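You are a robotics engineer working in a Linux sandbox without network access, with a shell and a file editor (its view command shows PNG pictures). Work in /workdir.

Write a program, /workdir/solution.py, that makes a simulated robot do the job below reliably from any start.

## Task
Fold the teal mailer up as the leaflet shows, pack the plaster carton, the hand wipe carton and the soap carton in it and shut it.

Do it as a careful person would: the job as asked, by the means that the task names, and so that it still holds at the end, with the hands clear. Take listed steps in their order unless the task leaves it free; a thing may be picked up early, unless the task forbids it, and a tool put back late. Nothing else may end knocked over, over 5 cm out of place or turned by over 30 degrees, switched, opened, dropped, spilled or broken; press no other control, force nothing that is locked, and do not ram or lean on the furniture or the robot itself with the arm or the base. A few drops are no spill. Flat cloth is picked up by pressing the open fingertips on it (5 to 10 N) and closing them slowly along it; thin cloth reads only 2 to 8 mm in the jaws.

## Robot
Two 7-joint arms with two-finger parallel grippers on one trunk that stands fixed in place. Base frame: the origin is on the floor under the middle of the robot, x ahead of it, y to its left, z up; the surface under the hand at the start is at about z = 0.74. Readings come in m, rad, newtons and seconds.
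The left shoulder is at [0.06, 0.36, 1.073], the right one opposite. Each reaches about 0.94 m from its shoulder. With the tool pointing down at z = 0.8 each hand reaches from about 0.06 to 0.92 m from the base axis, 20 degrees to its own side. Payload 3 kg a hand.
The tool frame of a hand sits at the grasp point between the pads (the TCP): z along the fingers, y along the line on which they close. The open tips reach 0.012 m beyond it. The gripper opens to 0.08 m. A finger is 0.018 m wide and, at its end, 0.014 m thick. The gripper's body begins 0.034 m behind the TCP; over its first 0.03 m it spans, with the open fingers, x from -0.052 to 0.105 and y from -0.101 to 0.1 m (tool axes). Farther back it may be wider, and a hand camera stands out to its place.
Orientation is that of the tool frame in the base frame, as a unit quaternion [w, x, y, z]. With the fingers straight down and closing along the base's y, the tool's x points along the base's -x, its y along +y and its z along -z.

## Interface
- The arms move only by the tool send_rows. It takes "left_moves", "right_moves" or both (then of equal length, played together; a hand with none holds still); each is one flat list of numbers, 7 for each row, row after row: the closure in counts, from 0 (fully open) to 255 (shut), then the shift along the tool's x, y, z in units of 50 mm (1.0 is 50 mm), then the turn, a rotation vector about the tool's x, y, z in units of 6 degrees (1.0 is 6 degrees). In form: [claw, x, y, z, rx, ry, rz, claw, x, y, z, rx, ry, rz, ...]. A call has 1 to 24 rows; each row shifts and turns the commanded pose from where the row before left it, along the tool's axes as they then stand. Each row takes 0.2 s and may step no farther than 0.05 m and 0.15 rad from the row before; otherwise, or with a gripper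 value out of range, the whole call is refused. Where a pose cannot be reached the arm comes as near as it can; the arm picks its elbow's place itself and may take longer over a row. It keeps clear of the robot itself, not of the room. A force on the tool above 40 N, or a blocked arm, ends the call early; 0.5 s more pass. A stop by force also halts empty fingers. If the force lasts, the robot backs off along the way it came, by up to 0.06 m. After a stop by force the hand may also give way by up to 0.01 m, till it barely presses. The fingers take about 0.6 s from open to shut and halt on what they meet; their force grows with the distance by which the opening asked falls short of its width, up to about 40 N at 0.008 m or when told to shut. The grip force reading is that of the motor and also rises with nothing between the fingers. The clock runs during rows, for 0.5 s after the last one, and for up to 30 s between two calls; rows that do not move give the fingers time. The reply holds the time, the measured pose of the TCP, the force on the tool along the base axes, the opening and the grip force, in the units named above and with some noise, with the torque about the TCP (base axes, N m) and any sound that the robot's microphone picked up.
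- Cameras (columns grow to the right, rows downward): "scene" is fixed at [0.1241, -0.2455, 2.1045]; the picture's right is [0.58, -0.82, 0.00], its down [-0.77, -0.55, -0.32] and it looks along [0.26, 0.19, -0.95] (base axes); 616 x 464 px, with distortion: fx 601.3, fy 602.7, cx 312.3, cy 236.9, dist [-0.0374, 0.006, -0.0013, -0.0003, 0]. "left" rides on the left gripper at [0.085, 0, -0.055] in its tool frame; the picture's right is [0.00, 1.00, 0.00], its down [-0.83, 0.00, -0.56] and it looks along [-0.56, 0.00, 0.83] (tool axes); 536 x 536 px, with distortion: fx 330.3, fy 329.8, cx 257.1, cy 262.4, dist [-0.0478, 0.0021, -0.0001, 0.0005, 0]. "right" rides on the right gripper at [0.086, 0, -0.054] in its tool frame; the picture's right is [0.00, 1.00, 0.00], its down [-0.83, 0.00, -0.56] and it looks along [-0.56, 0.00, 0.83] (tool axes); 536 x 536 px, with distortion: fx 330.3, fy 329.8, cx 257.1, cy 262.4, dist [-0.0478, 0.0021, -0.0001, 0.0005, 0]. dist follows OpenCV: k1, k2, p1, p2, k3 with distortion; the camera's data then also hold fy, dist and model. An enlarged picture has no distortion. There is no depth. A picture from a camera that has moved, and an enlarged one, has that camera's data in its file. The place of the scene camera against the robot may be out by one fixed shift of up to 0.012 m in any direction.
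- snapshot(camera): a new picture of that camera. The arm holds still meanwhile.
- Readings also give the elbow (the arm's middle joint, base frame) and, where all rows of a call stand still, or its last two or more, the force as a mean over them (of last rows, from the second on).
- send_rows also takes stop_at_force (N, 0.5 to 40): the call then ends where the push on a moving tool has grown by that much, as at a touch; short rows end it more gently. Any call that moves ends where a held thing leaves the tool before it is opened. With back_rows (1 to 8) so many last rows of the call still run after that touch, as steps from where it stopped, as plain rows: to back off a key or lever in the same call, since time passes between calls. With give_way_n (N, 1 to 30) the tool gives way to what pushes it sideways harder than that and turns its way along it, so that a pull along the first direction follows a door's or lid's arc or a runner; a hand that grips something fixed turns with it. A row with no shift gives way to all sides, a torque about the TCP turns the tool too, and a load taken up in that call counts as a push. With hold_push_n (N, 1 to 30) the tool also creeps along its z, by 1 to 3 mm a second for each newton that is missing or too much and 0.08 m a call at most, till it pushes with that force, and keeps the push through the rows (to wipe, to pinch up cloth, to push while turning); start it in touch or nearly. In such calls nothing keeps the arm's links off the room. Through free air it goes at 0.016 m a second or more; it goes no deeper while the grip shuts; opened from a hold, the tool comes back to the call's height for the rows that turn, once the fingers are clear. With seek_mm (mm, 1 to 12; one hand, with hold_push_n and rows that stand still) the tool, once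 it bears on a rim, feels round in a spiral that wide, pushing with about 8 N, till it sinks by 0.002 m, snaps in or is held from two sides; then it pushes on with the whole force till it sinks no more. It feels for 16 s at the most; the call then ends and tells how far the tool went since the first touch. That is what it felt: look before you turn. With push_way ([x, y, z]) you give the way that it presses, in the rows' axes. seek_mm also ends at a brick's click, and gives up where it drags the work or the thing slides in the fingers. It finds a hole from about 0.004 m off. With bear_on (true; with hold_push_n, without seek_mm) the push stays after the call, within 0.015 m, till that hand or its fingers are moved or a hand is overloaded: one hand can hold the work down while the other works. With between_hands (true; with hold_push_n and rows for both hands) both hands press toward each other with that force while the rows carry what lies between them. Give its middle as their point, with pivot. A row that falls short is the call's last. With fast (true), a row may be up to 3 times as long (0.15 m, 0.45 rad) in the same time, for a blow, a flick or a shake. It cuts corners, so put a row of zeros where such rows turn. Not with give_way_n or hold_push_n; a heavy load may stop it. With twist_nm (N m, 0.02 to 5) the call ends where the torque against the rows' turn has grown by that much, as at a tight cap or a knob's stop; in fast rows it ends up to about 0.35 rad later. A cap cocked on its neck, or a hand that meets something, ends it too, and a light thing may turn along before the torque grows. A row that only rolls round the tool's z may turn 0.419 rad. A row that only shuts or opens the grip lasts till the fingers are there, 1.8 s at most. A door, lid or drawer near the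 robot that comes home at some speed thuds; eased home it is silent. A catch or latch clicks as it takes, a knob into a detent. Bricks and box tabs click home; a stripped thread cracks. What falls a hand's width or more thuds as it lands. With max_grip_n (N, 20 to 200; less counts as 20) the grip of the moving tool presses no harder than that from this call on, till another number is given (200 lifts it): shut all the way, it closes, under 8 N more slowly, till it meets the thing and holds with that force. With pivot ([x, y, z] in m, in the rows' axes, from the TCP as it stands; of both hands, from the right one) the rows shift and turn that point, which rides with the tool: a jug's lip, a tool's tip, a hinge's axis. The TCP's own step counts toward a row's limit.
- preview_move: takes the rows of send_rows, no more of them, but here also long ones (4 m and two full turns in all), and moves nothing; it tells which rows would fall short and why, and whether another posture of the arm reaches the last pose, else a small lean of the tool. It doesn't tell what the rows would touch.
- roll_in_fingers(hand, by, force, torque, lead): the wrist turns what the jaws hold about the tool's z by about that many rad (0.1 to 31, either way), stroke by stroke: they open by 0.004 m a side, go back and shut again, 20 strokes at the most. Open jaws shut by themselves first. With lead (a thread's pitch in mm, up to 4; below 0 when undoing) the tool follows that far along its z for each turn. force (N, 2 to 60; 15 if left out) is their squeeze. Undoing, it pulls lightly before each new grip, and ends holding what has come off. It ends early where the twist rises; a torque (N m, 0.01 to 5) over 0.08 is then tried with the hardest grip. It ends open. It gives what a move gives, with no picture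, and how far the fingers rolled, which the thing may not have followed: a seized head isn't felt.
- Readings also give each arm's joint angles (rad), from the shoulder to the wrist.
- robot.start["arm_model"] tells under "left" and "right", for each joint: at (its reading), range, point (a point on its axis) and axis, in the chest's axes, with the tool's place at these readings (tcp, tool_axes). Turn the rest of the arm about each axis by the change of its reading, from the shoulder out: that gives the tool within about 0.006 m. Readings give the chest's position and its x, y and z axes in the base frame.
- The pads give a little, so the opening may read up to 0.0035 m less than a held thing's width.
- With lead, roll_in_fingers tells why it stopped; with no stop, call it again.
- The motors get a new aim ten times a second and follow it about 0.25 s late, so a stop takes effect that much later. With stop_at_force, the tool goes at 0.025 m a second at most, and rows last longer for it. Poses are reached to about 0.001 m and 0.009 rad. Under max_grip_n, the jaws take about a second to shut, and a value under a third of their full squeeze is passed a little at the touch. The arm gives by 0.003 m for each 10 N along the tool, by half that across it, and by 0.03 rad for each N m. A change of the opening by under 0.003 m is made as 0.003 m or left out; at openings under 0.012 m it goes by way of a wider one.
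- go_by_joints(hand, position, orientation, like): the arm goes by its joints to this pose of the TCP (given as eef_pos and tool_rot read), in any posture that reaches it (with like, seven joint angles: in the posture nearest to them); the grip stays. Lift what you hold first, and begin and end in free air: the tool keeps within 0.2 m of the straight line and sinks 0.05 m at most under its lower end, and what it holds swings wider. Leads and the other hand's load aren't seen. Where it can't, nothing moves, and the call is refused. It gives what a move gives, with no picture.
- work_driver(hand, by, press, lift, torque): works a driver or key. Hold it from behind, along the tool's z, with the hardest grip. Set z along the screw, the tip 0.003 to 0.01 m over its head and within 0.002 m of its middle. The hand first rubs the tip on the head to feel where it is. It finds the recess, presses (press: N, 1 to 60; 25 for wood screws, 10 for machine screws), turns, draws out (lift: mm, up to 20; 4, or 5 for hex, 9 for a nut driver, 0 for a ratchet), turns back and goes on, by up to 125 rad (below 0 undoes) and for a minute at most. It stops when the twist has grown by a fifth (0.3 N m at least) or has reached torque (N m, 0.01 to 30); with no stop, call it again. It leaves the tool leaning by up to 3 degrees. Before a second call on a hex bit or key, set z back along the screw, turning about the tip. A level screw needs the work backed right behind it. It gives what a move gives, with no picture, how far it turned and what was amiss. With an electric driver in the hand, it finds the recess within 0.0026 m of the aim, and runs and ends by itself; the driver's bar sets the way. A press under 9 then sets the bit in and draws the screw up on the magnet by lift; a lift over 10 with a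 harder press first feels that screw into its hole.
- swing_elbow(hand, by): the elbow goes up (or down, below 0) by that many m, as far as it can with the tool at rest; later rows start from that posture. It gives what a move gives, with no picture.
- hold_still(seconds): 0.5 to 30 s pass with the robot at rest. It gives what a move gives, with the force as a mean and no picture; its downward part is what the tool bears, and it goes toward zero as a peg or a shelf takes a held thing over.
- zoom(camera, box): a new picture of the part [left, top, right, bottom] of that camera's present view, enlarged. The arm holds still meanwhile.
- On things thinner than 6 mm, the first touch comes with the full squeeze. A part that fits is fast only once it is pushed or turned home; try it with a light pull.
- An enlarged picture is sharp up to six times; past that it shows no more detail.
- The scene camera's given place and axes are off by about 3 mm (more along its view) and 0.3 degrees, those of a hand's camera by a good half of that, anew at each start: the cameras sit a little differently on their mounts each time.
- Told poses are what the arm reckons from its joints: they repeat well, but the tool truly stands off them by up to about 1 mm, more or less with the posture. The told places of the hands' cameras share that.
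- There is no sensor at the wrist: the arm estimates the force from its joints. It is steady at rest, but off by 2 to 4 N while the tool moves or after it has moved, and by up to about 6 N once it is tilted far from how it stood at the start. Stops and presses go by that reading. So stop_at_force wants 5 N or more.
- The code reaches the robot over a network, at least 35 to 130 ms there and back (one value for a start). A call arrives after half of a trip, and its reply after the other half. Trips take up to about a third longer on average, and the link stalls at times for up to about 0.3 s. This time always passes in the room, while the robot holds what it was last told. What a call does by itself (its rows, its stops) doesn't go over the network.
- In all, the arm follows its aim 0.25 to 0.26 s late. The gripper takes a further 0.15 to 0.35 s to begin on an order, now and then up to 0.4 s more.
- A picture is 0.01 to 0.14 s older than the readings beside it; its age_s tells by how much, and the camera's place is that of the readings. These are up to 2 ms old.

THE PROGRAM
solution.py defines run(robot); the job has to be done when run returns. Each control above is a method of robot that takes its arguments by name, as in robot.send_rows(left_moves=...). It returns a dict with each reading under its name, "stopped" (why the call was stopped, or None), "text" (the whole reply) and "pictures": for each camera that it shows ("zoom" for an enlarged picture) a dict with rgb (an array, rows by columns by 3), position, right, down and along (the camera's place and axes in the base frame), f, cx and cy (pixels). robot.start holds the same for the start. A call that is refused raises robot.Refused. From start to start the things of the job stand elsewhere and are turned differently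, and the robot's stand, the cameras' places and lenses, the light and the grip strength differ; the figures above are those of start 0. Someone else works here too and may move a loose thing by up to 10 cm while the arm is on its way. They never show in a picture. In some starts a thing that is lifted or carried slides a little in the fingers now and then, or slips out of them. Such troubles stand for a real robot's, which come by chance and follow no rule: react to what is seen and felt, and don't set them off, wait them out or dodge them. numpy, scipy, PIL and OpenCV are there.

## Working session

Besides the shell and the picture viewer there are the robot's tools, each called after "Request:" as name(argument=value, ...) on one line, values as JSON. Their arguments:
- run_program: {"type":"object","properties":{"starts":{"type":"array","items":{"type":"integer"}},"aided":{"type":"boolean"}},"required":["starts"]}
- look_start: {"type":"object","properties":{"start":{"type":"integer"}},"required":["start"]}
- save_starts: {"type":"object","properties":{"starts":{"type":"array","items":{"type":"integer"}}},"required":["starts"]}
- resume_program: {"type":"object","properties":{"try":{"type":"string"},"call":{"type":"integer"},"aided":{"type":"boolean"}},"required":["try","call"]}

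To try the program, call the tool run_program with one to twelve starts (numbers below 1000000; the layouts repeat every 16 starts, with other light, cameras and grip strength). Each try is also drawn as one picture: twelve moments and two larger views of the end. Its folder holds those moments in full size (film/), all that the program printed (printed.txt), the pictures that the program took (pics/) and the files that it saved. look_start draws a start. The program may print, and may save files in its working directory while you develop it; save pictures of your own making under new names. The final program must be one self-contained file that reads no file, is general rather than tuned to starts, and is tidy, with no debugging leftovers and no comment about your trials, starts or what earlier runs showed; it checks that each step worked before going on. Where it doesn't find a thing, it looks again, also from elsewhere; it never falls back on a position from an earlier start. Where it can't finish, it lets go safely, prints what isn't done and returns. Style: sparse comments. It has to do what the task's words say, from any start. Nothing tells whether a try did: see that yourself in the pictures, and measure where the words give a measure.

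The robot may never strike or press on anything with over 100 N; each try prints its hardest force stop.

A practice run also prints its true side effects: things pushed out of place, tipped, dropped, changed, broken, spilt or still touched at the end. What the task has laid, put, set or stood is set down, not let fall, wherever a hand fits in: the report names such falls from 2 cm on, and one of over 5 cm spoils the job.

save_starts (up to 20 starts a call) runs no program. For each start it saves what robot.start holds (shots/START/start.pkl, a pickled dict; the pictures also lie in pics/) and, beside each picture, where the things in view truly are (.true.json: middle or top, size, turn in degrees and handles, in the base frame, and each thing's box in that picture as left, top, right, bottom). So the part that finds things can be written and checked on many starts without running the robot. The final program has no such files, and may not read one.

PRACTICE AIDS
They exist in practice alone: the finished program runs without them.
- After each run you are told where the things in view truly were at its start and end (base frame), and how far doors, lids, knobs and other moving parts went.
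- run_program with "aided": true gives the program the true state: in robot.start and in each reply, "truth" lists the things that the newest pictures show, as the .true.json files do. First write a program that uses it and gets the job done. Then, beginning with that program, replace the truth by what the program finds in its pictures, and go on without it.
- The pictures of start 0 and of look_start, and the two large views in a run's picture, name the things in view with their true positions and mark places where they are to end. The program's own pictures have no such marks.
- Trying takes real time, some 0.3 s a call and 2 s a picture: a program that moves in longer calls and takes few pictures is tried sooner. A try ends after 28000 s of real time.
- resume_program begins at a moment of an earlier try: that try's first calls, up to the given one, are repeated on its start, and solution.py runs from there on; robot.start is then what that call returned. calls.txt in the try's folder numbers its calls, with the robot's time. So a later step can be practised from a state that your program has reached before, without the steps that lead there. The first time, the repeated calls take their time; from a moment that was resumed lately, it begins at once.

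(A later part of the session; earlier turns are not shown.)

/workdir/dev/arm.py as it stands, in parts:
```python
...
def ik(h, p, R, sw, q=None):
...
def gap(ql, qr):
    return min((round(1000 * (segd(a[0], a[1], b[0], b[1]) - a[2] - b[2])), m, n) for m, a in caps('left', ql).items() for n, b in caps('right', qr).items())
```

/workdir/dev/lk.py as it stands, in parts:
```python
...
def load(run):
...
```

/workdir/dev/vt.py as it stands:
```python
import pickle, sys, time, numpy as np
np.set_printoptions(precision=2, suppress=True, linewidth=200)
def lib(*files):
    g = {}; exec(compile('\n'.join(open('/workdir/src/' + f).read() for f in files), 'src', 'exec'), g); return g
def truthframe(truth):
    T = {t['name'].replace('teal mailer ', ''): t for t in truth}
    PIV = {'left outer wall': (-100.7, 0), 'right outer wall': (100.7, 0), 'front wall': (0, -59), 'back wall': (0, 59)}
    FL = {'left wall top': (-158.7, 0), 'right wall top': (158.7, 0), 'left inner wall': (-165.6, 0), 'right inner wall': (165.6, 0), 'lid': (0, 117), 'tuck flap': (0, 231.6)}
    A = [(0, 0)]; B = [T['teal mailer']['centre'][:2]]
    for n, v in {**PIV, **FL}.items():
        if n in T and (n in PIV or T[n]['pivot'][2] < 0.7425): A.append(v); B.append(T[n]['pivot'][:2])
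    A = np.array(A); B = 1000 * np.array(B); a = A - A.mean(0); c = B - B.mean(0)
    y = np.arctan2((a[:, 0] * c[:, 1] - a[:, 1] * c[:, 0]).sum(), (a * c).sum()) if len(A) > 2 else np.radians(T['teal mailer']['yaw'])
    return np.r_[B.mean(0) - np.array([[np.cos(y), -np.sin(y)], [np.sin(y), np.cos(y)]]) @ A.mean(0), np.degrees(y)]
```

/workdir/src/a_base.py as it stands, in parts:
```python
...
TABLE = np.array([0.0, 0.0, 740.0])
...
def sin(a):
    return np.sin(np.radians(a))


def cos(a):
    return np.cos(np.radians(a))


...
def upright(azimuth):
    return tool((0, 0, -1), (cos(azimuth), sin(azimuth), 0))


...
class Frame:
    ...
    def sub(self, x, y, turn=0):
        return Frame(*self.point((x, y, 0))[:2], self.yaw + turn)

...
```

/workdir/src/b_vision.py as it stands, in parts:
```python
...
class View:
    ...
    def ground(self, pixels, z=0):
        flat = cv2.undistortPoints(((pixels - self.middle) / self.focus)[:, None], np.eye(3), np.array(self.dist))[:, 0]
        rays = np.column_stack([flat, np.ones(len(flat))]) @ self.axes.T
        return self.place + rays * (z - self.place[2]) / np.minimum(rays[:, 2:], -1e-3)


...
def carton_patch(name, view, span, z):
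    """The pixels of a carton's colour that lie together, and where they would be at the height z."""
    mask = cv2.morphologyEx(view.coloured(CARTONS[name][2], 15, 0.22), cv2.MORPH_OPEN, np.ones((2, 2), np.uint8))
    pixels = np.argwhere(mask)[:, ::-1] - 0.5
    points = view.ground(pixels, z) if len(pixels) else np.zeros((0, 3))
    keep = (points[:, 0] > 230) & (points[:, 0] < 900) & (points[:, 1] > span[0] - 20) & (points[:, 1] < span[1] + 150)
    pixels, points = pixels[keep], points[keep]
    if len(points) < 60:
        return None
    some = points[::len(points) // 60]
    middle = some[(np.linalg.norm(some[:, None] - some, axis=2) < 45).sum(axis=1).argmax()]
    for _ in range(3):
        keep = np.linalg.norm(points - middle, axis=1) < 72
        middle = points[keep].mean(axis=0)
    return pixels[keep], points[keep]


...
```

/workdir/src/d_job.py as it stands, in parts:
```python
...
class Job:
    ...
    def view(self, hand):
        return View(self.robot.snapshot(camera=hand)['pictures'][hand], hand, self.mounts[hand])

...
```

```bash
cd /workdir/runs; cut -c1-260 077_start0/moves.txt | head -70
```

```text
1 t4 unfold:198 l[  0 287 330] e221.8 F[0 0 1] o80 r[ -99 -338  287] e0.1 F[-1  0  0] o80  M[-21 -22] 75 t0
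2 t8 unfold:198 l[  0 287 330] e0.2 F[0 1 0] o80 r[   0 -287  330] e119.8 F[-2  1  0] o80  M[-21 -22] 75 t0
3 t9 views:772 l[  0 287 330] e0.3 F[0 1 0] o80 r[   0 -287  330] e0.6 F[-2  0  0] o80  M[-21 -22] 75 t0
6 t15 views:772 l[160 192 300] e0.3 F[1 0 0] o80 r[-208   92  300] e0.7 F[0 1 0] o80  M[ 3 -1] -0 t0
9 t18 views:772 l[107 132 271] e0.5 F[1 0 1] o80 r[-159   59  271] e0.3 F[-1  0  0] o80  M[ 3 -1] -0 t0
12 t26 pick:867 l[197 160 131] e1.0 F[ 1 -1  2] o80 r[-404  -41  301] e1.2 F[0 0 0] o80  M[0 1] 0 t0
13 t29 elbows_out:213 l[197 160 131] e1.1 F[ 1 -1  1] o80 r[-403  -40  301] e1.3 F[0 1 1] o80  M[0 1] 0 t0
15 t30 pick:875 l[200 163  86] e0.7 F[2 0 1] o80  M[0 1] 0 t0
17 t31 pick:876 l[199 163  36] e0.8 F[ 1 -1  3] o80  M[0 1] 0 t0
18 t32 pick:877 l[199 163  21] e1.2 F[1 1 2] o80  M[0 1] 0 t0
19 t35 pick:878 l[199 163  21] e1.1 F[1 1 2] o43  M[0 1] 0 t0
20 t36 pick:881 l[199 163  48] e0.7 F[ 0 -1 -1] o43  M[0 1] 0 t0
21 t38 park:887 l[307 -92  49] e1.5 F[1 1 0] o43  M[0 1] 0 t0
22 t40 park:888 l[307 -91  22] e1.3 F[0 0 2] o43  M[0 1] 0 t0
23 t42 park:889 l[307 -92  22] e1.4 F[0 0 3] o80  M[0 1] 0 t0
24 t43 park:890 l[307 -91  91] e1.2 F[ 0 -1  1] o80  M[0 1] 0 t0
26 t44 views:772 l[307 -91 271] e1.1 F[ 2 -1  0] o80 r[-403  -40  301] e1.4 F[1 1 1] o80  M[0 1] 0 t0
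27 t47 views:772 l[106 132 272] e1.2 F[ 1 -1  0] o80 r[-158   58  272] e1.2 F[0 0 1] o80  M[0 1] 0 t0
28 t48 elbows_out:213 l[106 132 272] e0.9 F[ 0 -1  1] o80 r[-159   58  272] e1.0 F[0 0 1] o80  M[0 1] 0 t0
31 t72 drag_blank:940 l[177  81  64] e0.7 F[ 1 -1  2] o0 r[-177  -80   65] e1.3 F[1 1 1] o0  M[0 1] 0 t0
32 t72 drag_blank:941 l[177  82  20] e1.2 F[2 0 1] o0 r[-177  -80   22] e1.4 F[-1  1  1] o0  M[0 1] 0 t0
33 t74 drag_blank:942 l[174  78  13] e0.3 F[2 0 0] o0 r[-174  -77   14] e0.5 F[-1  1  0] o0  M[0 1] 0 t0
34 t81 drag_blank:945 l[  23 -151   14] e0.8 F[ 2 -1  1] o0 r[-192  154   14] e0.4 F[-1  0  0] o0  M[-44   1] -65 t0
35 t84 drag_blank:946 l[  29 -156  104] e0.3 F[0 0 0] o0 r[-198  157  104] e1.0 F[ 0 -1  0] o0  M[-44   1] -65 t0
36 t86 views:772 l[176  79 270] e1.2 F[1 0 1] o0 r[-177  -80  270] e0.4 F[-1  0  0] o0  M[ 8 39] 14 t0
37 t91 views:772 l[-39 217 270] e0.7 F[1 0 0] o80 r[-20 -56 270] e1.2 F[-1  0  0] o80  M[ 8 39] 14 t0
38 t92 elbows_out:213 l[-40 217 270] e0.9 F[1 0 1] o80 r[-20 -57 270] e0.7 F[-1 -1  0] o80  M[ 8 39] 14 t0
39 t93 elbows_out:213 l[-40 217 270] e0.7 F[1 0 0] o80 r[-20 -57 270] e0.9 F[-1  0  0] o80  M[ 8 39] 14 t0 | right hand out of reach, approached as far as the arm can: row 1
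42 t126 drag_blank:940 l[177  79  64] e1.9 F[0 1 2] o0 r[-178  -80   63] e0.8 F[-2  0  1] o0  M[ 0 -1] -0 t0
43 t127 elbows_out:213 l[177  80  63] e0.7 F[1 1 0] o0 r[-177  -80   63] e0.7 F[-1  0  0] o0  M[ 0 -1] -0 t0
44 t128 drag_blank:941 l[177  81  20] e0.4 F[1 1 1] o0 r[-176  -80   20] e1.1 F[-2  0  0] o0  M[ 0 -1] -0 t0
45 t130 drag_blank:942 l[174  78  14] e0.3 F[3 3 4] o0 r[-173  -78   13] e1.0 F[0 0 1] o0  M[ 0 -1] -0 t0
46 t131 drag_blank:945 l[171  68  14] e73.7 F[2 1 2] o10 r[-172  -82   13] e31.9 F[-2 -1  1] o0  M[-3 -6] -1 t0 STOP stopped in row 4 (left hand): the force on the tool passed its limit at 40 N (the readings
47 t132 drag_blank:945 l[171  74  14] e1.0 F[-1  1  4] o0 r[-171  -74   14] e0.7 F[-1 -1  1] o0  M[-2 -5] -1 t0
48 t134 drag_blank:945 l[170  59  14] e64.5 F[1 1 0] o0 r[-172  -92   14] e36.2 F[ 1 -1  0] o0  M[ -3 -10] -1 t0 STOP stopped in row 4 (left hand): the force on the tool passed its limit at 40 N (the readings
49 t135 drag_blank:945 l[170  55  14] e0.8 F[0 2 2] o0 r[-173  -93   14] e1.1 F[-1  0  0] o0  M[ -3 -12] -2 t0
50 t136 drag_blank:945 l[167  -5  14] e0.5 F[0 4 4] o0 r[-201  -68   14] e1.1 F[0 0 1] o0  M[-15 -39] -13 t0
51 t138 drag_blank:946 l[173  -1 104] e0.9 F[0 1 0] o0 r[-207  -72  104] e1.0 F[0 0 0] o0  M[-15 -39] -13 t0
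52 t139 views:772 l[177  82 271] e2.0 F[0 1 0] o0 r[-177  -79  271] e0.9 F[0 0 1] o0  M[ 2 -1] 1 t0
53 t141 views:772 l[-39 218 272] e1.1 F[2 1 0] o80 r[-21 -56 271] e1.5 F[0 1 1] o80  M[ 2 -2] 1 t0
56 t167 drag_blank:940 l[-115  143  271] e225.3 F[1 1 0] o0 r[110 -71 270] e217.5 F[-1 -1 -1] o0  M[ 0 -1] -0 t0 | left hand out of reach, approached as far as the arm can: row 4 (row 4: the arm would meet the other arm; short by 0.023 m and 0.07 rad)
57 t169 drag_blank:940 l[-114  144  271] e0.5 F[0 2 0] o0 r[110 -71 478] e218.4 F[ 0 -1 -1] o0  M[ 0 -1] -0 t0
58 t172 drag_blank:940 l[-69 397 300] e0.7 F[1 0 0] o0 r[ -26 -402  299] e1.2 F[-1  0  0] o0  M[ 0 -1] -0 t0
59 t173 elbows_out:213 l[-69 397 300] e0.8 F[1 0 0] o0 r[ -26 -401  300] e1.1 F[-1  0 -1] o0  M[ 0 -1] -0 t0
60 t176 drag_blank:940 l[-159  134  276] e219.9 F[0 2 1] o0 r[ 157 -112  272] e212.0 F[0 0 0] o0  M[ 0 -1] -0 t0 | left hand out of reach, approached as far as the arm can: row 9 (row 9: the arm would meet the other arm; short by 0.024 m and 0.035 rad)
61 t178 let_go:226 r[ 157 -112  272] e212.1 F[0 0 0] o0  M[ 0 -1] -0 t0
62 t180 let_go:226 r[ 157 -113  383] e213.2 F[-1 -1  0] o0  M[ 0 -1] -0 t0
63 t181 let_go:226 r[ 158 -113  480] e213.2 F[ 0 -1 -1] o0  M[ 0 -1] -0 t0
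64 t184 views:772 l[-36 220 271] e1.5 F[ 0 -1  1] o80 r[-22 -56 272] e1.1 F[-2  0  1] o80  M[ 0 -1] -0 t0
65 t185 elbows_out:213 l[-36 219 271] e1.2 F[ 1 -1  1] o80 r[-22 -56 272] e0.9 F[-1  0  0] o80  M[ 0 -1] -0 t0
68 t208 drag_blank:940 l[-115  141  270] e224.4 F[1 1 0] o0 r[111 -72 271] e217.7 F[-1 -1  0] o0  M[ 0 -1] -0 t0 | left hand out of reach, approached as far as the arm can: row 4 (row 4: the arm would meet the other arm; short by 0.021 m and 0.052 rad)
69 t210 drag_blank:940 l[-115  142  270] e0.1 F[0 1 1] o0 r[111 -72 477] e217.6 F[-1 -1 -2] o0  M[ 0 -1] -0 t0
70 t212 drag_blank:940 l[-71 397 301] e1.8 F[0 0 0] o0 r[ -27 -402  300] e0.9 F[-1  1 -1] o0  M[ 0 -1] -0 t0
71 t214 elbows_out:213 l[-70 398 301] e1.2 F[ 0 -1  1] o0 r[ -27 -402  300] e0.9 F[-1  1  0] o0  M[ 0 -1] -0 t0
72 t218 drag_blank:940 l[-154  149  277] e225.0 F[1 1 0] o0 r[ 135 -146  277] e227.3 F[-1  0 -1] o0  M[ 0 -1] -0 t0 | left hand out of reach, approached as far as the arm can: row 8 (row 8: the arm would meet the other arm; short by 0.006 m and 0.017 rad)
73 t220 let_go:226 r[ 135 -146  276] e226.3 F[-1  0 -1] o0  M[ 0 -1] -0 t0
74 t222 let_go:226 r[ 136 -146  386] e226.2 F[ 0  0 -1] o0  M[ 0 -1] -0 t0
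75 t224 let_go:226 r[ 136 -146  483] e226.1 F[-1  0  0] o0  M[ 0 -1] -0 t0
76 t226 views:772 l[-36 219 272] e0.5 F[1 0 1] o80 r[-21 -58 272] e1.1 F[ 0 -1 -1] o80  M[ 0 -1] -0 t0
77 t227 elbows_out:213 l[-36 219 272] e0.4 F[1 2 0] o80 r[-21 -58 272] e1.1 F[-1  0  0] o80  M[ 0 -1] -0 t0
78 t228 elbows_out:213 l[-36 219 272] e0.5 F[1 1 1] o80 r[-21 -57 272] e0.6 F[-2  0  0] o80  M[ 0 -1] -0 t0
81 t244 drag_blank:940 l[-121  136  271] e221.5 F[0 2 1] o0 r[111 -73 270] e217.2 F[-1  0 -1] o0  M[ 0 -1] -0 t0 | left hand out of reach, approached as far as the arm can: row 4 (row 4: the arm would meet the other arm; short by 0.012 m and 0.035 rad)
82 t245 drag_blank:940 l[-121  135  271] e0.3 F[0 1 0] o0 r[111 -73 476] e217.0 F[-1  0  1] o0  M[ 0 -1] -0 t0
83 t248 drag_blank:940 l[-70 397 300] e0.8 F[ 0 -1  0] o0 r[ -28 -402  302] e2.0 F[-1  0  0] o0  M[ 0 -1] -0 t0
84 t250 elbows_out:213 l[-70 397 300] e0.6 F[1 1 0] o0 r[ -27 -401  302] e2.0 F[-1 -1  0] o0  M[ 0 -1] -0 t0
85 t253 drag_blank:940 l[-153  151  277] e225.8 F[0 2 1] o0 r[ 137 -145  276] e226.0 F[-1 -1  0] o0  M[ 0 -1] -0 t0 | left hand out of reach, approached as far as the arm can: row 8 (row 8: the arm would meet the other arm; short by 0.008 m and 0.017 rad)
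86 t254 let_go:226 r[ 137 -145  276] e226.1 F[-1  0  0] o0  M[ 0 -1] -0 t0
87 t256 let_go:226 r[ 137 -145  387] e227.0 F[-1  0 -1] o0  M[ 0 -1] -0 t0
88 t258 let_go:226 r[ 137 -144  484] e226.4 F[-1  0  0] o0  M[ 0 -1] -0 t0
89 t260 views:772 l[-36 219 271] e1.0 F[-1  1  1] o80 r[-21 -57 273] e1.0 F[ 0 -1  0] o80  M[ 0 -1] -0 t0
```

```bash
cd /workdir; export OMP_NUM_THREADS=1; cat dev/cf.py; python3 dev/cf.py 077_start5 2>&1 | tail -40; cat dev/pk.py
```

```text
import sys; sys.path.insert(0, '/workdir/dev')
from vt import *
globals().update(lib('a_base.py', 'b_vision.py', 'c_poses.py'))
for r in sys.argv[1:]:
    L = pickle.load(open('/workdir/runs/%s/log.pkl' % r, 'rb')); lk=L['looks'][-1]; span=(lk['span'][1]-804, lk['span'][1]); inlook=sum((l['shots'] for l in L['looks']),[])
    for s in L['shots']:
        if s['n'] in inlook: continue
        v = View(s['pic'], s['cam'], np.array(lk['mounts'][s['cam']])); o=''
        for t in s['truth']:
            if t['name'] in CARTONS:
                c=1000*np.array(t['centre'])-TABLE
                f,m=find_carton(t['name'],[v],span,c[2]-8.5)
                if f: o+=' | %s z%.0f t%s e%.1f a%.0f m%.1f'%(t['name'][:4],c[2],t.get('tilt'),np.linalg.norm(f.origin[:2]-c[:2]),wrap(f.yaw-t['yaw'],180),m)
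                else: o+=' | %s none'%t['name'][:4]
        print(r,s['n'],s['cam'][0],'%.0f'%v.place[2],o)
077_start5 13 r 187  | plas z8 t0 e0.7 a0 m0.3 | hand z8 t0 e24.4 a-9 m15.9 | soap z8 t0 e11.5 a-6 m1.2
077_start5 15 r 141  | plas z8 t0 e1.0 a0 m0.2 | hand none | soap none
077_start5 24 r 146  | plas z8 t0 e0.9 a-0 m0.3 | hand z8 t0 e28.5 a8 m13.5 | soap none
077_start5 27 r 187  | plas z8 t0 e0.7 a0 m0.6 | hand z8 t0 e132.8 a-51 m11.1 | soap none
077_start5 29 r 141  | plas z8 t0 e0.8 a1 m2.1 | hand z8 t0 e0.9 a-0 m0.3 | soap none
077_start5 38 r 146  | plas z8 t0 e1.5 a-0 m1.4 | hand z8 t0 e20.0 a-73 m8.2 | soap none
077_start5 41 l 411  | plas none | hand none | soap z8 t0 e0.3 a-0 m0.7
077_start5 42 r 411  | plas z8 t0 e1.8 a-0 m0.4 | hand z8 t0 e1.9 a1 m0.4 | soap none
077_start5 44 l 186  | plas none | hand z8 t0 e69.8 a-69 m27.0 | soap z8 t0 e1.1 a-1 m0.4
077_start5 46 l 141  | plas none | hand none | soap z8 t0 e1.3 a-1 m0.4
077_start5 55 l 146  | plas none | hand none | soap z8 t0 e0.4 a0 m0.8
077_start5 270 r 188  | plas z8 t0 e1.1 a-0 m0.4 | hand z8 t0 e96.7 a-2 m11.1
077_start5 272 r 142  | plas z8 t0 e0.9 a0 m0.3 | hand z8 t0 e99.5 a-2 m9.5
077_start5 278 r 153  | plas z84 t0 e0.8 a-0 m0.3 | hand z8 t0 e399.7 a-90 m14.5
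077_start5 288 r 187  | plas none | hand z8 t0 e20.6 a-64 m8.3
077_start5 290 r 143  | plas none | hand z8 t0 e13.0 a82 m8.6
077_start5 292 r 142  | plas z11 t0 e443.1 a-19 m26.0 | hand z8 t0 e1.5 a0 m0.2
077_start5 294 r 142  | plas none | hand z8 t0 e19.9 a-73 m7.8
077_start5 296 r 142  | plas none | hand z8 t0 e19.7 a-71 m7.8
077_start5 304 l 411  | plas z11 t0 e6.6 a0 m2.8 | hand z8 t0 e299.7 a-76 m22.0 | soap z8 t0 e0.8 a1 m0.8
077_start5 305 r 411  | plas z11 t0 e5.8 a-0 m1.1 | hand z8 t0 e1.8 a1 m0.4 | soap none
077_start5 307 r 187  | plas none | hand z8 t0 e21.0 a-64 m9.0 | soap none
077_start5 309 r 142  | plas none | hand z8 t0 e12.0 a-90 m8.3 | soap none
077_start5 311 r 141  | plas none | hand z8 t0 e1.2 a0 m0.2 | soap none
077_start5 313 r 141  | plas none | hand z8 t0 e19.8 a-73 m8.0 | soap none
077_start5 315 r 141  | plas none | hand z8 t0 e1.1 a0 m5.0 | soap none
077_start5 323 l 410  | plas z11 t0 e5.3 a-0 m2.8 | hand z8 t0 e303.8 a-78 m15.7 | soap z8 t0 e1.0 a1 m1.0
077_start5 324 r 411  | plas z11 t0 e6.1 a0 m1.2 | hand z8 t0 e1.9 a1 m0.4 | soap none
077_start5 326 r 186  | plas none | hand z8 t0 e21.0 a-64 m8.4 | soap none
077_start5 328 r 141  | plas none | hand z8 t0 e11.6 a86 m8.4 | soap none
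077_start5 330 r 141  | plas none | hand z8 t0 e1.3 a0 m0.2 | soap none
077_start5 332 r 141  | plas none | hand z8 t0 e20.0 a-73 m7.7 | soap none
077_start5 334 r 141  | plas none | hand z8 t0 e1.0 a0 m4.6 | soap none
077_start5 342 l 411  | plas z11 t0 e4.9 a-1 m2.9 | hand z8 t0 e290.6 a-78 m19.3 | soap z8 t0 e1.3 a1 m0.7
077_start5 343 r 411  | plas z11 t0 e6.4 a-0 m1.3 | hand z8 t0 e1.9 a1 m0.4 | soap none
077_start5 345 r 186  | plas none | hand z8 t0 e21.1 a-64 m8.9 | soap none
077_start5 347 r 141  | plas none | hand z8 t0 e13.1 a82 m8.3 | soap none
077_start5 349 r 141  | plas none | hand z8 t0 e1.3 a-0 m0.2 | soap none
077_start5 351 r 140  | plas none | hand z8 t0 e19.7 a-73 m7.7 | soap none
077_start5 353 r 141  | plas none | hand z8 t0 e13.0 a83 m8.8 | soap none
import sys; sys.path.insert(0, '/workdir/dev')
from vt import *
from show import sheet
globals().update(lib('a_base.py', 'b_vision.py', 'c_poses.py'))
L = pickle.load(open('/workdir/runs/%s/log.pkl' % sys.argv[1], 'rb')); lk = L['looks'][-1]; ims = []
for s in L['shots']:
    if int(sys.argv[2]) <= s['n'] <= int(sys.argv[3]) and not any(s['n'] in l['shots'] for l in L['looks']):
        v = View(s['pic'], s['cam'], np.array(lk['mounts'][s['cam']])); ims.append(s['pic']['rgb']); o = ''
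        for t in s['truth']:
            if t['name'] in CARTONS and np.linalg.norm(1000 * np.array(t['centre'][:2]) - v.place[:2]) < 130:
                f, m = find_carton(t['name'], [v], lk['span'], 1000 * t['centre'][2] - 748.5)
                o += ' | %s true %s %.0f tilt %s' % (t['name'][:4], 1000 * np.array(t['centre']) - TABLE, t['yaw'], t.get('tilt')) + (' seen %s %.0f miss %.1f' % (f.origin[:2].round(), f.yaw, m) if f else '')
        print(s['n'], s['cam'], v.place.round(), o)
sheet(ims, '/workdir/tmp/pk.png', 4, 300)
```

```bash
cd /workdir/runs; grep -n "STOP\|reach" 077_start5/moves.txt | cut -c1-330; echo; grep -n "STOP\|reach" 077_start9/moves.txt | cut -c1-330; echo; awk '$1>=363 && $1<=392' 077_start9/moves.txt | cut -c1-200
```

```text
42:61 t102 elbows_out:213 l[-177   80   63] e1.3 F[-1  0  1] o0 r[178 -81  63] e0.3 F[2 0 0] o0  M[1 0] 0 t0 | right hand out of reach, approached as far as the arm can: row 1
45:64 t108 drag_blank:945 l[-100 -102   14] e117.4 F[0 1 0] o0 r[272 -53  12] e201.9 F[ 2  0 -1] o4  M[ 86 -81] 33 t0 STOP stopped in row 15 (right hand): the force on the tool passed its limit at 40 N (the readin
47:66 t112 drag_blank:945 l[ -19 -185   13] e28.2 F[-1  2  1] o2 r[236  88  13] e57.4 F[ 4 -2  0] o0  M[107 -47] 72 t0 STOP stopped in row 10 (left hand): the force on the tool passed its limit at 40 N (the reading

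35:49 t100 drag_blank:945 l[248  37  13] e77.5 F[-1 -1 -1] o0 r[-55 261  13] e50.8 F[0 2 0] o0  M[108 154] 117 t0 | left hand out of reach, approached as far as the arm can: row 4 (row 4: the arm would meet the other arm; short by 0.012 m and 0.052 rad)
37:51 t102 let_go:226 l[249  37  25] e98.3 F[0 0 0] o0 r[-54 261  13] e51.7 F[0 1 0] o0  M[108 154] 117 t0 | left hand out of reach, approached as far as the arm can: row 2 (row 2: the arm would meet the other arm; short by 0.014 m and 0.0 rad)
38:52 t103 let_go:226 l[249  37  25] e245.1 F[0 0 0] o0 r[-54 261  13] e51.7 F[0 1 0] o0  M[108 154] 117 t0 | left hand out of reach, approached as far as the arm can: row 1 (row 1: the arm would meet the other arm; short by 0.041 m and 0.0 rad)

364 t827 hold_front:1079 l[-25 -92 114] e3.1 F[ 0 -1 -2] o36 r[404 -84 300] e0.4 F[1 1 0] o0  M[ 1 -3] 0 t0
365 t828 hold_front:1081 l[-25 -61  42] e2.2 F[-1 -1 -1] o36  M[ 1 -3] 0 t0
366 t830 hold_front:1082 l[-25 -61  43] e2.3 F[-1 -1 -1] o3  M[ 1 -3] 0 t0
367 t831 hold_front:1083 l[-25 -60  43] e3.7 F[-3 -2  2] o3  M[ 1 -3] -0 t0
368 t835 carry:1092 l[ 45 -81  44] e2.4 F[1 3 0] o3 B=89 M[ -1 -37] 70 t0 | the left wrist leant on something, up to 6 N
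369 t837 leave_front:1087 l[-26 -58  43] e2.2 F[0 0 0] o36  M[ 3 -1] -2 t2
370 t838 leave_front:1088 l[-25 -97 152] e1.9 F[-1  2 -1] o36 T=45 L=-4 M[3 0] -2 t0
371 t839 views:772 l[-25 -97 271] e1.4 F[-1  0 -2] o36 r[  82 -401  300] e0.4 F[ 2 -1  0] o0  M[3 0] -2 t0
372 t842 views:772 l[-69 122 336] e2.1 F[-1  0 -1] o80 r[  25 -138  334] e0.4 F[ 1 -2  0] o80  M[ 3 -1] -2 t0
375 t848 tip_lid:1231 l[ 12 112 164] e1.7 F[-1  1  0] o0 r[  91 -395  300] e0.6 F[ 1 -2  0] o0  M[-1 -1] 0 t0
376 t852 tip_lid:1232 l[ 12 -10 118] e2.5 F[-2  1 -1] o0 L=7 B=91 M[ -1 -76] 0 t0
377 t854 tip_lid:1233 l[ 12  60 166] e2.3 F[-2  1 -2] o0 L=3 M[ -1 -76] 1 t0
378 t855 views:772 l[ 13  85 272] e2.0 F[-2  0 -2] o0 r[  92 -369  300] e0.5 F[ 1 -1 -1] o0  M[ -1 -51] 1 t0
379 t857 views:772 l[-75 120 328] e1.7 F[ 0  2 -1] o80 r[  29 -136  326] e0.6 F[ 0 -1  0] o80  M[ -1 -51] 1 t0
382 t869 views:772 l[-117   78  335] e3.0 F[ 0  0 -1] o80 r[ -31 -136  333] e0.8 F[ 1 -1  1] o80  M[-1 -1] 0 t0
383 t870 elbows_out:213 l[-117   78  335] e2.9 F[ 1  2 -1] o80 r[ -31 -136  333] e1.0 F[1 0 1] o80  M[-1 -1] 0 t0
386 t876 tip_lid:1231 l[ 13  92 168] e0.4 F[-1  0 -2] o0 r[ 116 -385  300] e0.4 F[ 1 -1 -1] o0  M[-2 -1] 0 t0
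387 t880 tip_lid:1232 l[ 14 -10 118] e1.3 F[-1  2  1] o0 L=41 M[ -1 -38] 2 t0
388 t881 tip_lid:1233 l[ 14  59 164] e0.8 F[-2  0 -1] o0 L=16 M[ -2 -50] 1 t0
389 t883 views:772 l[ 13  84 271] e0.7 F[-1  1 -2] o0 r[ 116 -360  300] e0.5 F[ 0 -1  0] o0  M[ -2 -25] 1 t0
390 t885 views:772 l[-74 119 327] e0.3 F[ 1  1 -2] o80 r[  28 -136  327] e0.7 F[ 1 -2 -1] o80  M[ -2 -25] 1 t0
```

```bash
cd /workdir; export OMP_NUM_THREADS=1; python3 dev/pk.py 077_start5 288 315; cat dev/arm.py; cat dev/wk.py
```

```text
288 right [ 383. -368.  187.]  | hand true [ 471. -373.    8.] -180 tilt 0 seen [ 467. -392.] 116 miss 8.3
290 right [ 430. -313.  143.]  | hand true [ 471. -373.    8.] -180 tilt 0 seen [ 476. -385.] 82 miss 8.4
292 right [ 467. -468.  142.]  | hand true [ 471. -373.    8.] -180 tilt 0 seen [ 471. -372.] 180 miss 0.2
294 right [ 385. -368.  142.]  | hand true [ 471. -373.    8.] -180 tilt 0 seen [ 463. -390.] 108 miss 7.5
296 right [ 384. -375.  142.]  | hand true [ 471. -373.    8.] -180 tilt 0 seen [ 464. -391.] 110 miss 7.4
304 left [541. 288. 411.]  | soap true [429. 309.   8.] 0 tilt 0 seen [430. 309.] 181 miss 0.8
305 right [ 536. -409.  411.]  | hand true [ 471. -373.    8.] -180 tilt 0 seen [ 470. -371.] 1 miss 0.4
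307 right [ 384. -370.  187.]  | hand true [ 471. -373.    8.] -180 tilt 0 seen [ 467. -393.] 116 miss 8.6
309 right [ 430. -316.  142.]  | hand true [ 471. -373.    8.] -180 tilt 0 seen [ 477. -385.] 82 miss 8.3
311 right [ 461. -468.  141.]  | hand true [ 471. -373.    8.] -180 tilt 0 seen [ 471. -372.] 0 miss 0.2
313 right [ 384. -370.  141.]  | hand true [ 471. -373.    8.] -180 tilt 0 seen [ 463. -390.] 108 miss 7.5
315 right [ 437. -308.  141.]  | hand true [ 471. -373.    8.] -180 tilt 0 seen [ 470. -373.] 0 miss 5.3
import pickle, numpy as np
from scipy.spatial.transform import Rotation as Rot
from dry import fk
M = pickle.load(open('/workdir/shots/13/start.pkl', 'rb'))['arm_model']
M['right']['range'][6] = [-2.07694, 3.64774]
SG = {'left': 1, 'right': -1}
def swivel(h, P):
    S, E, W = P[0], P[3], P[4]; n = (W - S) / np.linalg.norm(W - S); up = np.array([0, 0, 1.]) - n * n[2]; up /= np.linalg.norm(up)
    return np.arctan2((E - S) @ np.cross(up, n) * SG[h], (E - S) @ up)
def ik(h, p, R, sw, q=None):
    q = np.array([-0.9, 0.6, 1.5, 2.2, -0.5, 1.0, 0.0]) if q is None else q.copy()
    def err(q):
        x, Q, P, A = fk(M[h], q); return np.r_[p - x, Rot.from_matrix(R @ Q.T).as_rotvec() * 0.3, (np.radians(sw) - swivel(h, P)) * 0.2], x, P, A
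    for i in range(60):
        e, x, P, A = err(q)
        if np.linalg.norm(e) < 2e-4: break
        js = [(e[6] - err(q + 1e-4 * np.eye(7)[k])[0][6]) / 1e-4 for k in range(7)]
        J = np.vstack([np.cross(A, x - P).T, A.T * 0.3, js]); d = J.T @ np.linalg.solve(J @ J.T + 2e-4 * np.eye(7), e); q = q + d * min(1, 0.4 / abs(d).max())
    lo, hi = np.array(M[h]['range']).T; q[6] = (q[6] - (lo[6] + hi[6]) / 2 + np.pi) % (2 * np.pi) - np.pi + (lo[6] + hi[6]) / 2
    return q, np.linalg.norm(e), np.minimum(q - lo, hi - q)
def caps(h, q):
    x, Q, P, A = fk(M[h], q); E, W = P[3], P[4]; f = A[4] * np.sign(A[4] @ (W - E)); n = -SG[h] * A[5]; z = Q[:, 2]
    return {'upper': (P[0], P[2], .065), 'elbow': (E - .06 * A[3], E + .06 * A[3], .06), 'fore': (W - .38 * f, W - .22 * f, .06), 'brk': (W - .18 * f + .065 * n, W + .085 * n, .04), 'w6': (W - .01 * n, W + .085 * n, .048), 'w7': (x - .26 * z, x - .12 * z, .048)}
def segd(a, b, c, d):
    t = np.linspace(0, 1, 12)[:, None]; return np.linalg.norm((a + t * (b - a))[:, None] - (c + t * (d - c))[None], axis=2).min()
def gap(ql, qr):
    return min((round(1000 * (segd(a[0], a[1], b[0], b[1]) - a[2] - b[2])), m, n) for m, a in caps('left', ql).items() for n, b in caps('right', qr).items())
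import sys; sys.path.insert(0, '/workdir/dev')
from vt import *
from arm import ik
globals().update(lib('a_base.py', 'b_vision.py', 'c_poses.py'))
for yc in (-110,0):
  box=Frame(525,yc,-90)
  for side,h in ((1,'right'),(-1,'left')):
    a=(np.array([500,yc+140*HANDS[h],334.]),upright(100*HANDS[h])); b=at_height(at_wing(box,side,120,-32,slope=65),270); m=halfway(a,b)
    for sw in (30,55):
        q=None; o=''
        for (p,A),(r,B) in ((a,m),(m,b)):
            for k in np.linspace(0,1,5):
                R=A@Rotation.from_rotvec(k*Rotation.from_matrix(A.T@B).as_rotvec()).as_matrix()
                q,e,mg=ik(h,(p+k*(r-p)+TABLE)/1000,R,sw,q); o+=' %.2f(j%d)'%(mg.min(),mg.argmin()+1)
        print(yc,h,sw,o)
```

View /workdir/tmp/pk.png

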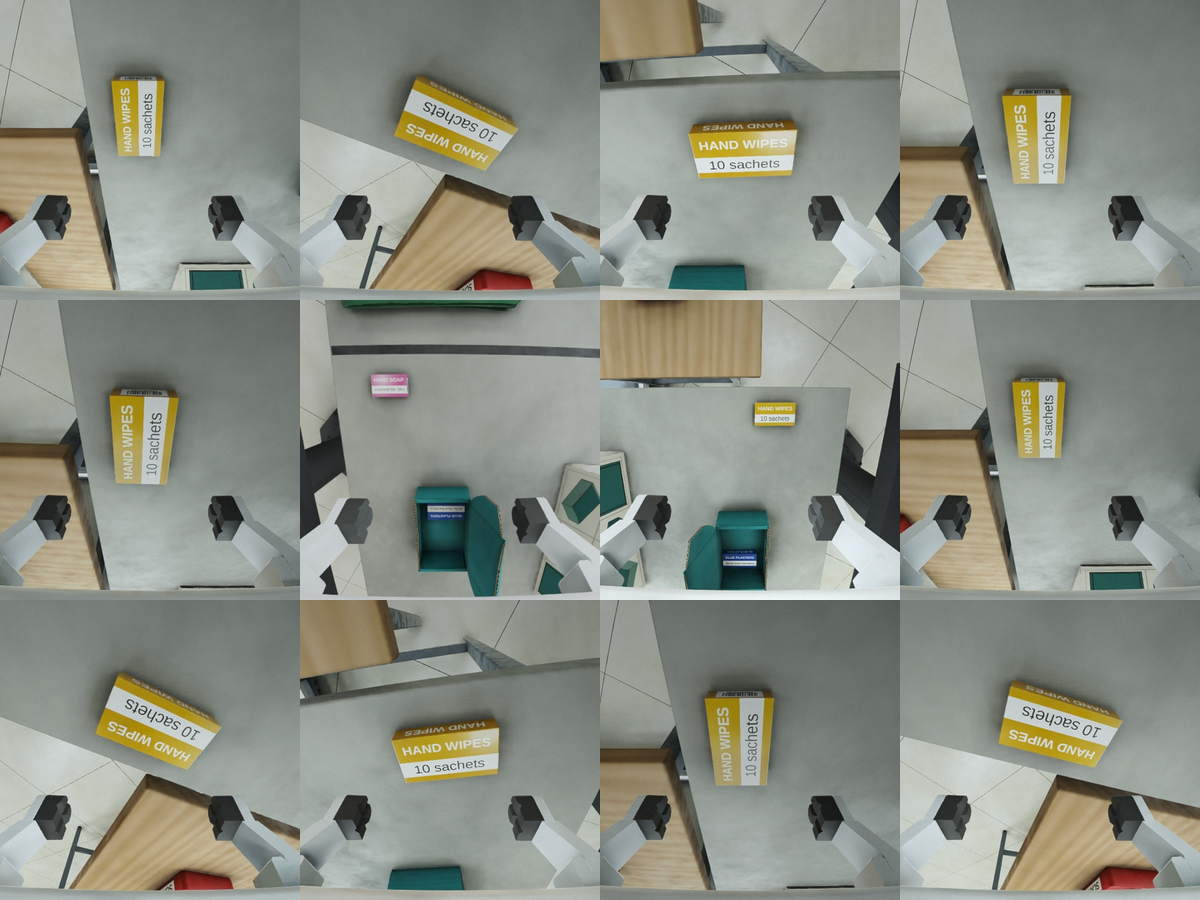

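```bash
cd /workdir; export OMP_NUM_THREADS=1; cat dev/ed.py; python3 - <<'E'
import sys; sys.path.insert(0,'dev')
from ed import *
sub('b_vision.py', """    pixels = np.argwhere(mask)[:, ::-1] - 0.5
    points = view.ground(pixels, z) if len(pixels) else np.zeros((0, 3))
    keep = (points[:, 0] > 230) & (points[:, 0] < 900) & (points[:, 1] > span[0] - 20) & (points[:, 1] < span[1] + 150)
    pixels, points = pixels[keep], points[keep]
    if len(points) < 60:
        return None
""", """    pixels = np.argwhere(mask)[:, ::-1] - 0.5
    if len(pixels):
        x, y, _ = view.ground(pixels).T
        pixels = pixels[(x > 230) & (x < 900) & (y > span[0] + 8) & (y < span[1] + 150)]
    if len(pixels) < 60:
        return None
    points = view.ground(pixels, z)
""")
E
python3 dev/pk.py 077_start5 288 315
python3 - <<'E'
import pickle
for s in (0,5,9):
    L=pickle.load(open('/workdir/runs/077_start%d/log.pkl'%s,'rb')); print(L['looks'][0]['span'], L['looks'][0]['cartons'])
E
cat > dev/dg.py <<'E'
import sys; sys.path.insert(0, '/workdir/dev')
from vt import *
from arm import ik, gap
globals().update(lib('a_base.py', 'b_vision.py', 'c_poses.py'))
def g(x, y, line, z, sw, az=(135, 205)):
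    d = 190 * np.array([cos(line), sin(line), 0]); c = np.array([x, y, z]); qs = []; m = 9
    for h, s, a in (('left', 1, az[0]), ('right', -1, az[1])):
        q, e, mg = ik(h, (c + s * d + TABLE) / 1000, upright(a), sw, np.array([-1.2, .7, 1.6, 2.3, -.8, 1, .5])); qs.append(q); m = min(m, mg.min() if e < 2e-3 else -9)
    return gap(*qs), m
if __name__ == '__main__':
  for z in (13, 270):
    for sw in (10, 30, 50):
        for y in (-160, -110, -50, 0, 50):
            print(z, sw, y, ' '.join('%d:%4d(%4.1f)' % (l, r[0][0], r[1]) for l in (10, 20, 40, 120, 137, 150, 160) for r in [g(500, y, l, z, sw)]))
E
python3 dev/dg.py
```

```text
def sub(path, *pairs):
    path = '/workdir/src/' + path; s = open(path).read()
    for a, b in zip(pairs[::2], pairs[1::2]):
        assert s.count(a) == 1, (path, a, s.count(a)); s = s.replace(a, b)
    open(path, 'w').write(s)
def between(path, a, b, new):
    path = '/workdir/src/' + path; s = open(path).read(); i = s.index(a); j = s.index(b, i) if b else len(s); open(path, 'w').write(s[:i] + new + s[j:])
288 right [ 383. -368.  187.]  | hand true [ 471. -373.    8.] -180 tilt 0 seen [ 470. -373.] 0 miss 0.3
290 right [ 430. -313.  143.]  | hand true [ 471. -373.    8.] -180 tilt 0 seen [ 470. -373.] 0 miss 0.1
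292 right [ 467. -468.  142.]  | hand true [ 471. -373.    8.] -180 tilt 0 seen [ 471. -372.] 180 miss 0.2
294 right [ 385. -368.  142.]  | hand true [ 471. -373.    8.] -180 tilt 0 seen [ 470. -373.] 0 miss 0.3
296 right [ 384. -375.  142.]  | hand true [ 471. -373.    8.] -180 tilt 0 seen [ 471. -373.] 0 miss 0.2
304 left [541. 288. 411.]  | soap true [429. 309.   8.] 0 tilt 0 seen [430. 309.] 181 miss 0.8
305 right [ 536. -409.  411.]  | hand true [ 471. -373.    8.] -180 tilt 0 seen [ 470. -371.] 1 miss 0.4
307 right [ 384. -370.  187.]  | hand true [ 471. -373.    8.] -180 tilt 0 seen [ 471. -373.] 0 miss 0.4
309 right [ 430. -316.  142.]  | hand true [ 471. -373.    8.] -180 tilt 0 seen [ 470. -373.] 0 miss 0.1
311 right [ 461. -468.  141.]  | hand true [ 471. -373.    8.] -180 tilt 0 seen [ 471. -372.] 0 miss 0.2
313 right [ 384. -370.  141.]  | hand true [ 471. -373.    8.] -180 tilt 0 seen [ 470. -373.] 180 miss 0.3
315 right [ 437. -308.  141.]  | hand true [ 471. -373.    8.] -180 tilt 0 seen [ 470. -373.] 0 miss 0.2
(np.float64(-582.0), np.float64(222.0)) {'plaster carton': (np.float64(380.4429401162896), np.float64(-421.1795885034111), 111.01782285425824), 'hand wipe carton': (np.float64(495.4071419891223), np.float64(-496.8032504939323), 160.96575912302467), 'soap carton': (np.float64(689.2636887422927), np.float64(189.43567272885159), -0.11459461927940984)}
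(np.float64(-430.0), np.float64(370.0)) {'plaster carton': (np.float64(609.3781602716784), np.float64(-387.24480475182264), 179.98639417519107), 'hand wipe carton': (np.float64(470.1981553515769), np.float64(-371.37566091965607), 0.5603403805176326), 'soap carton': (np.float64(429.11374603879847), np.float64(308.70167948310245), 0.1924864751867323)}
(np.float64(-432.0), np.float64(368.0)) {'soap carton': (np.float64(419.8166684450275), np.float64(297.0687350634325), 46.30876025399403), 'plaster carton': (np.float64(429.63291604266846), np.float64(-375.957533604948), 179.87074932810305), 'hand wipe carton': (np.float64(630.3337590573657), np.float64(-329.86754814374757), 179.82574709701842)}
13 10 -160 10: 139( 0.3) 20: 170( 0.3) 40: 198( 0.3) 120: 198( 0.7) 137: 173( 0.7) 150: 161( 0.7) 160: 145( 0.8)
13 10 -110 10: 140( 0.3) 20: 168( 0.3) 40: 194( 0.3) 120: 207( 0.6) 137: 178( 0.6) 150: 166( 0.6) 160: 149( 0.7)
13 10 -50 10: 138( 0.4) 20: 163( 0.4) 40: 189( 0.3) 120: 216( 0.5) 137: 184( 0.5) 150: 169( 0.5) 160: 155( 0.5)
13 10 0 10: 136( 0.5) 20: 159( 0.4) 40: 185( 0.4) 120: 224( 0.4) 137: 189( 0.4) 150: 172( 0.4) 160: 159( 0.4)
13 10 50 10: 134( 0.6) 20: 155( 0.5) 40: 180( 0.5) 120: 230( 0.4) 137: 194( 0.3) 150: 175( 0.3) 160: 163( 0.4)
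13 30 -160 10: 156( 0.3) 20: 179( 0.2) 40: 222( 0.3) 120: 236( 0.8) 137: 200( 0.8) 150: 180( 0.8) 160: 169( 0.8)
13 30 -110 10: 165( 0.3) 20: 180( 0.3) 40: 220( 0.3) 120: 246( 0.7) 137: 207( 0.6) 150: 184( 0.7) 160: 172( 0.7)
13 30 -50 10: 166( 0.4) 20: 179( 0.4) 40: 217( 0.4) 120: 257( 0.6) 137: 215( 0.5) 150: 190( 0.6) 160: 175( 0.6)
13 30 0 10: 165( 0.5) 20: 178( 0.5) 40: 213( 0.4) 120: 264( 0.5) 137: 220( 0.4) 150: 193( 0.5) 160: 178( 0.5)
13 30 50 10: 162( 0.6) 20: 175( 0.6) 40: 208( 0.5) 120: 269( 0.4) 137: 224( 0.4) 150: 196( 0.4) 160: 179( 0.4)
13 50 -160 10: 165( 0.2) 20: 187( 0.2) 40: 237( 0.3) 120: 252( 0.7) 137: 215( 0.6) 150: 192( 0.6) 160: 178( 0.6)
13 50 -110 10: 173( 0.3) 20: 190( 0.3) 40: 236( 0.3) 120: 262( 0.7) 137: 223( 0.6) 150: 197( 0.6) 160: 182( 0.6)
13 50 -50 10: 175( 0.4) 20: 190( 0.4) 40: 233( 0.4) 120: 273( 0.6) 137: 231( 0.5) 150: 203( 0.6) 160: 186( 0.5)
13 50 0 10: 174( 0.5) 20: 189( 0.5) 40: 229( 0.5) 120: 280( 0.5) 137: 237( 0.5) 150: 207( 0.5) 160: 189( 0.5)
13 50 50 10: 173( 0.5) 20: 186( 0.5) 40: 224( 0.5) 120: 284( 0.4) 137: 241( 0.4) 150: 210( 0.4) 160: 190( 0.4)
270 10 -160 10: 133(-0.1) 20: 167(-0.1) 40: 194(-0.1) 120: 182( 0.7) 137: 162( 0.7) 150: 130( 0.7) 160: 100( 0.8)
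270 10 -110 10: 131(-0.0) 20: 161(-0.0) 40: 189(-0.0) 120: 190( 0.5) 137: 171( 0.4) 150: 143( 0.5) 160: 115( 0.7)
270 10 -50 10: 120( 0.1) 20: 152( 0.0) 40: 184( 0.0) 120: 200( 0.2) 137: 177( 0.2) 150: 158( 0.2) 160: 130( 0.3)
270 10 0 10: 110( 0.2) 20: 142( 0.1) 40: 179( 0.1) 120: 209( 0.1) 137: 182( 0.1) 150: 168( 0.1) 160: 142( 0.1)
270 10 50 10:  98( 0.4) 20: 131( 0.3) 40: 174( 0.2) 120: 217( 0.1) 137: 188( 0.0) 150: 172( 0.0) 160: 152( 0.0)
270 30 -160 10: 146( 0.2) 20: 176( 0.1) 40: 212( 0.2) 120: 207( 0.7) 137: 182( 0.7) 150: 169( 0.8) 160: 144( 0.8)
270 30 -110 10: 156( 0.2) 20: 176( 0.2) 40: 209( 0.2) 120: 217( 0.6) 137: 189( 0.6) 150: 173( 0.6) 160: 156( 0.7)
270 30 -50 10: 153( 0.4) 20: 174( 0.3) 40: 203( 0.3) 120: 228( 0.5) 137: 197( 0.5) 150: 179( 0.5) 160: 167( 0.5)
270 30 0 10: 148( 0.5) 20: 171( 0.4) 40: 198( 0.4) 120: 237( 0.4) 137: 203( 0.4) 150: 183( 0.4) 160: 171( 0.4)
270 30 50 10: 140( 0.6) 20: 167( 0.5) 40: 192( 0.5) 120: 246( 0.4) 137: 209( 0.3) 150: 187( 0.3) 160: 174( 0.3)
270 50 -160 10: 155( 0.2) 20: 183( 0.2) 40: 228( 0.2) 120: 229( 0.8) 137: 198( 0.8) 150: 180( 0.8) 160: 170( 0.9)
270 50 -110 10: 170( 0.3) 20: 185( 0.2) 40: 226( 0.2) 120: 239( 0.7) 137: 206( 0.6) 150: 186( 0.7) 160: 174( 0.7)
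270 50 -50 10: 171( 0.4) 20: 183( 0.4) 40: 221( 0.3) 120: 251( 0.5) 137: 215( 0.5) 150: 192( 0.5) 160: 178( 0.6)
270 50 0 10: 170( 0.5) 20: 181( 0.5) 40: 215( 0.4) 120: 260( 0.5) 137: 222( 0.4) 150: 197( 0.4) 160: 181( 0.5)
270 50 50 10: 166( 0.6) 20: 178( 0.6) 40: 209( 0.5) 120: 267( 0.4) 137: 227( 0.3) 150: 201( 0.3) 160: 183( 0.4)
```

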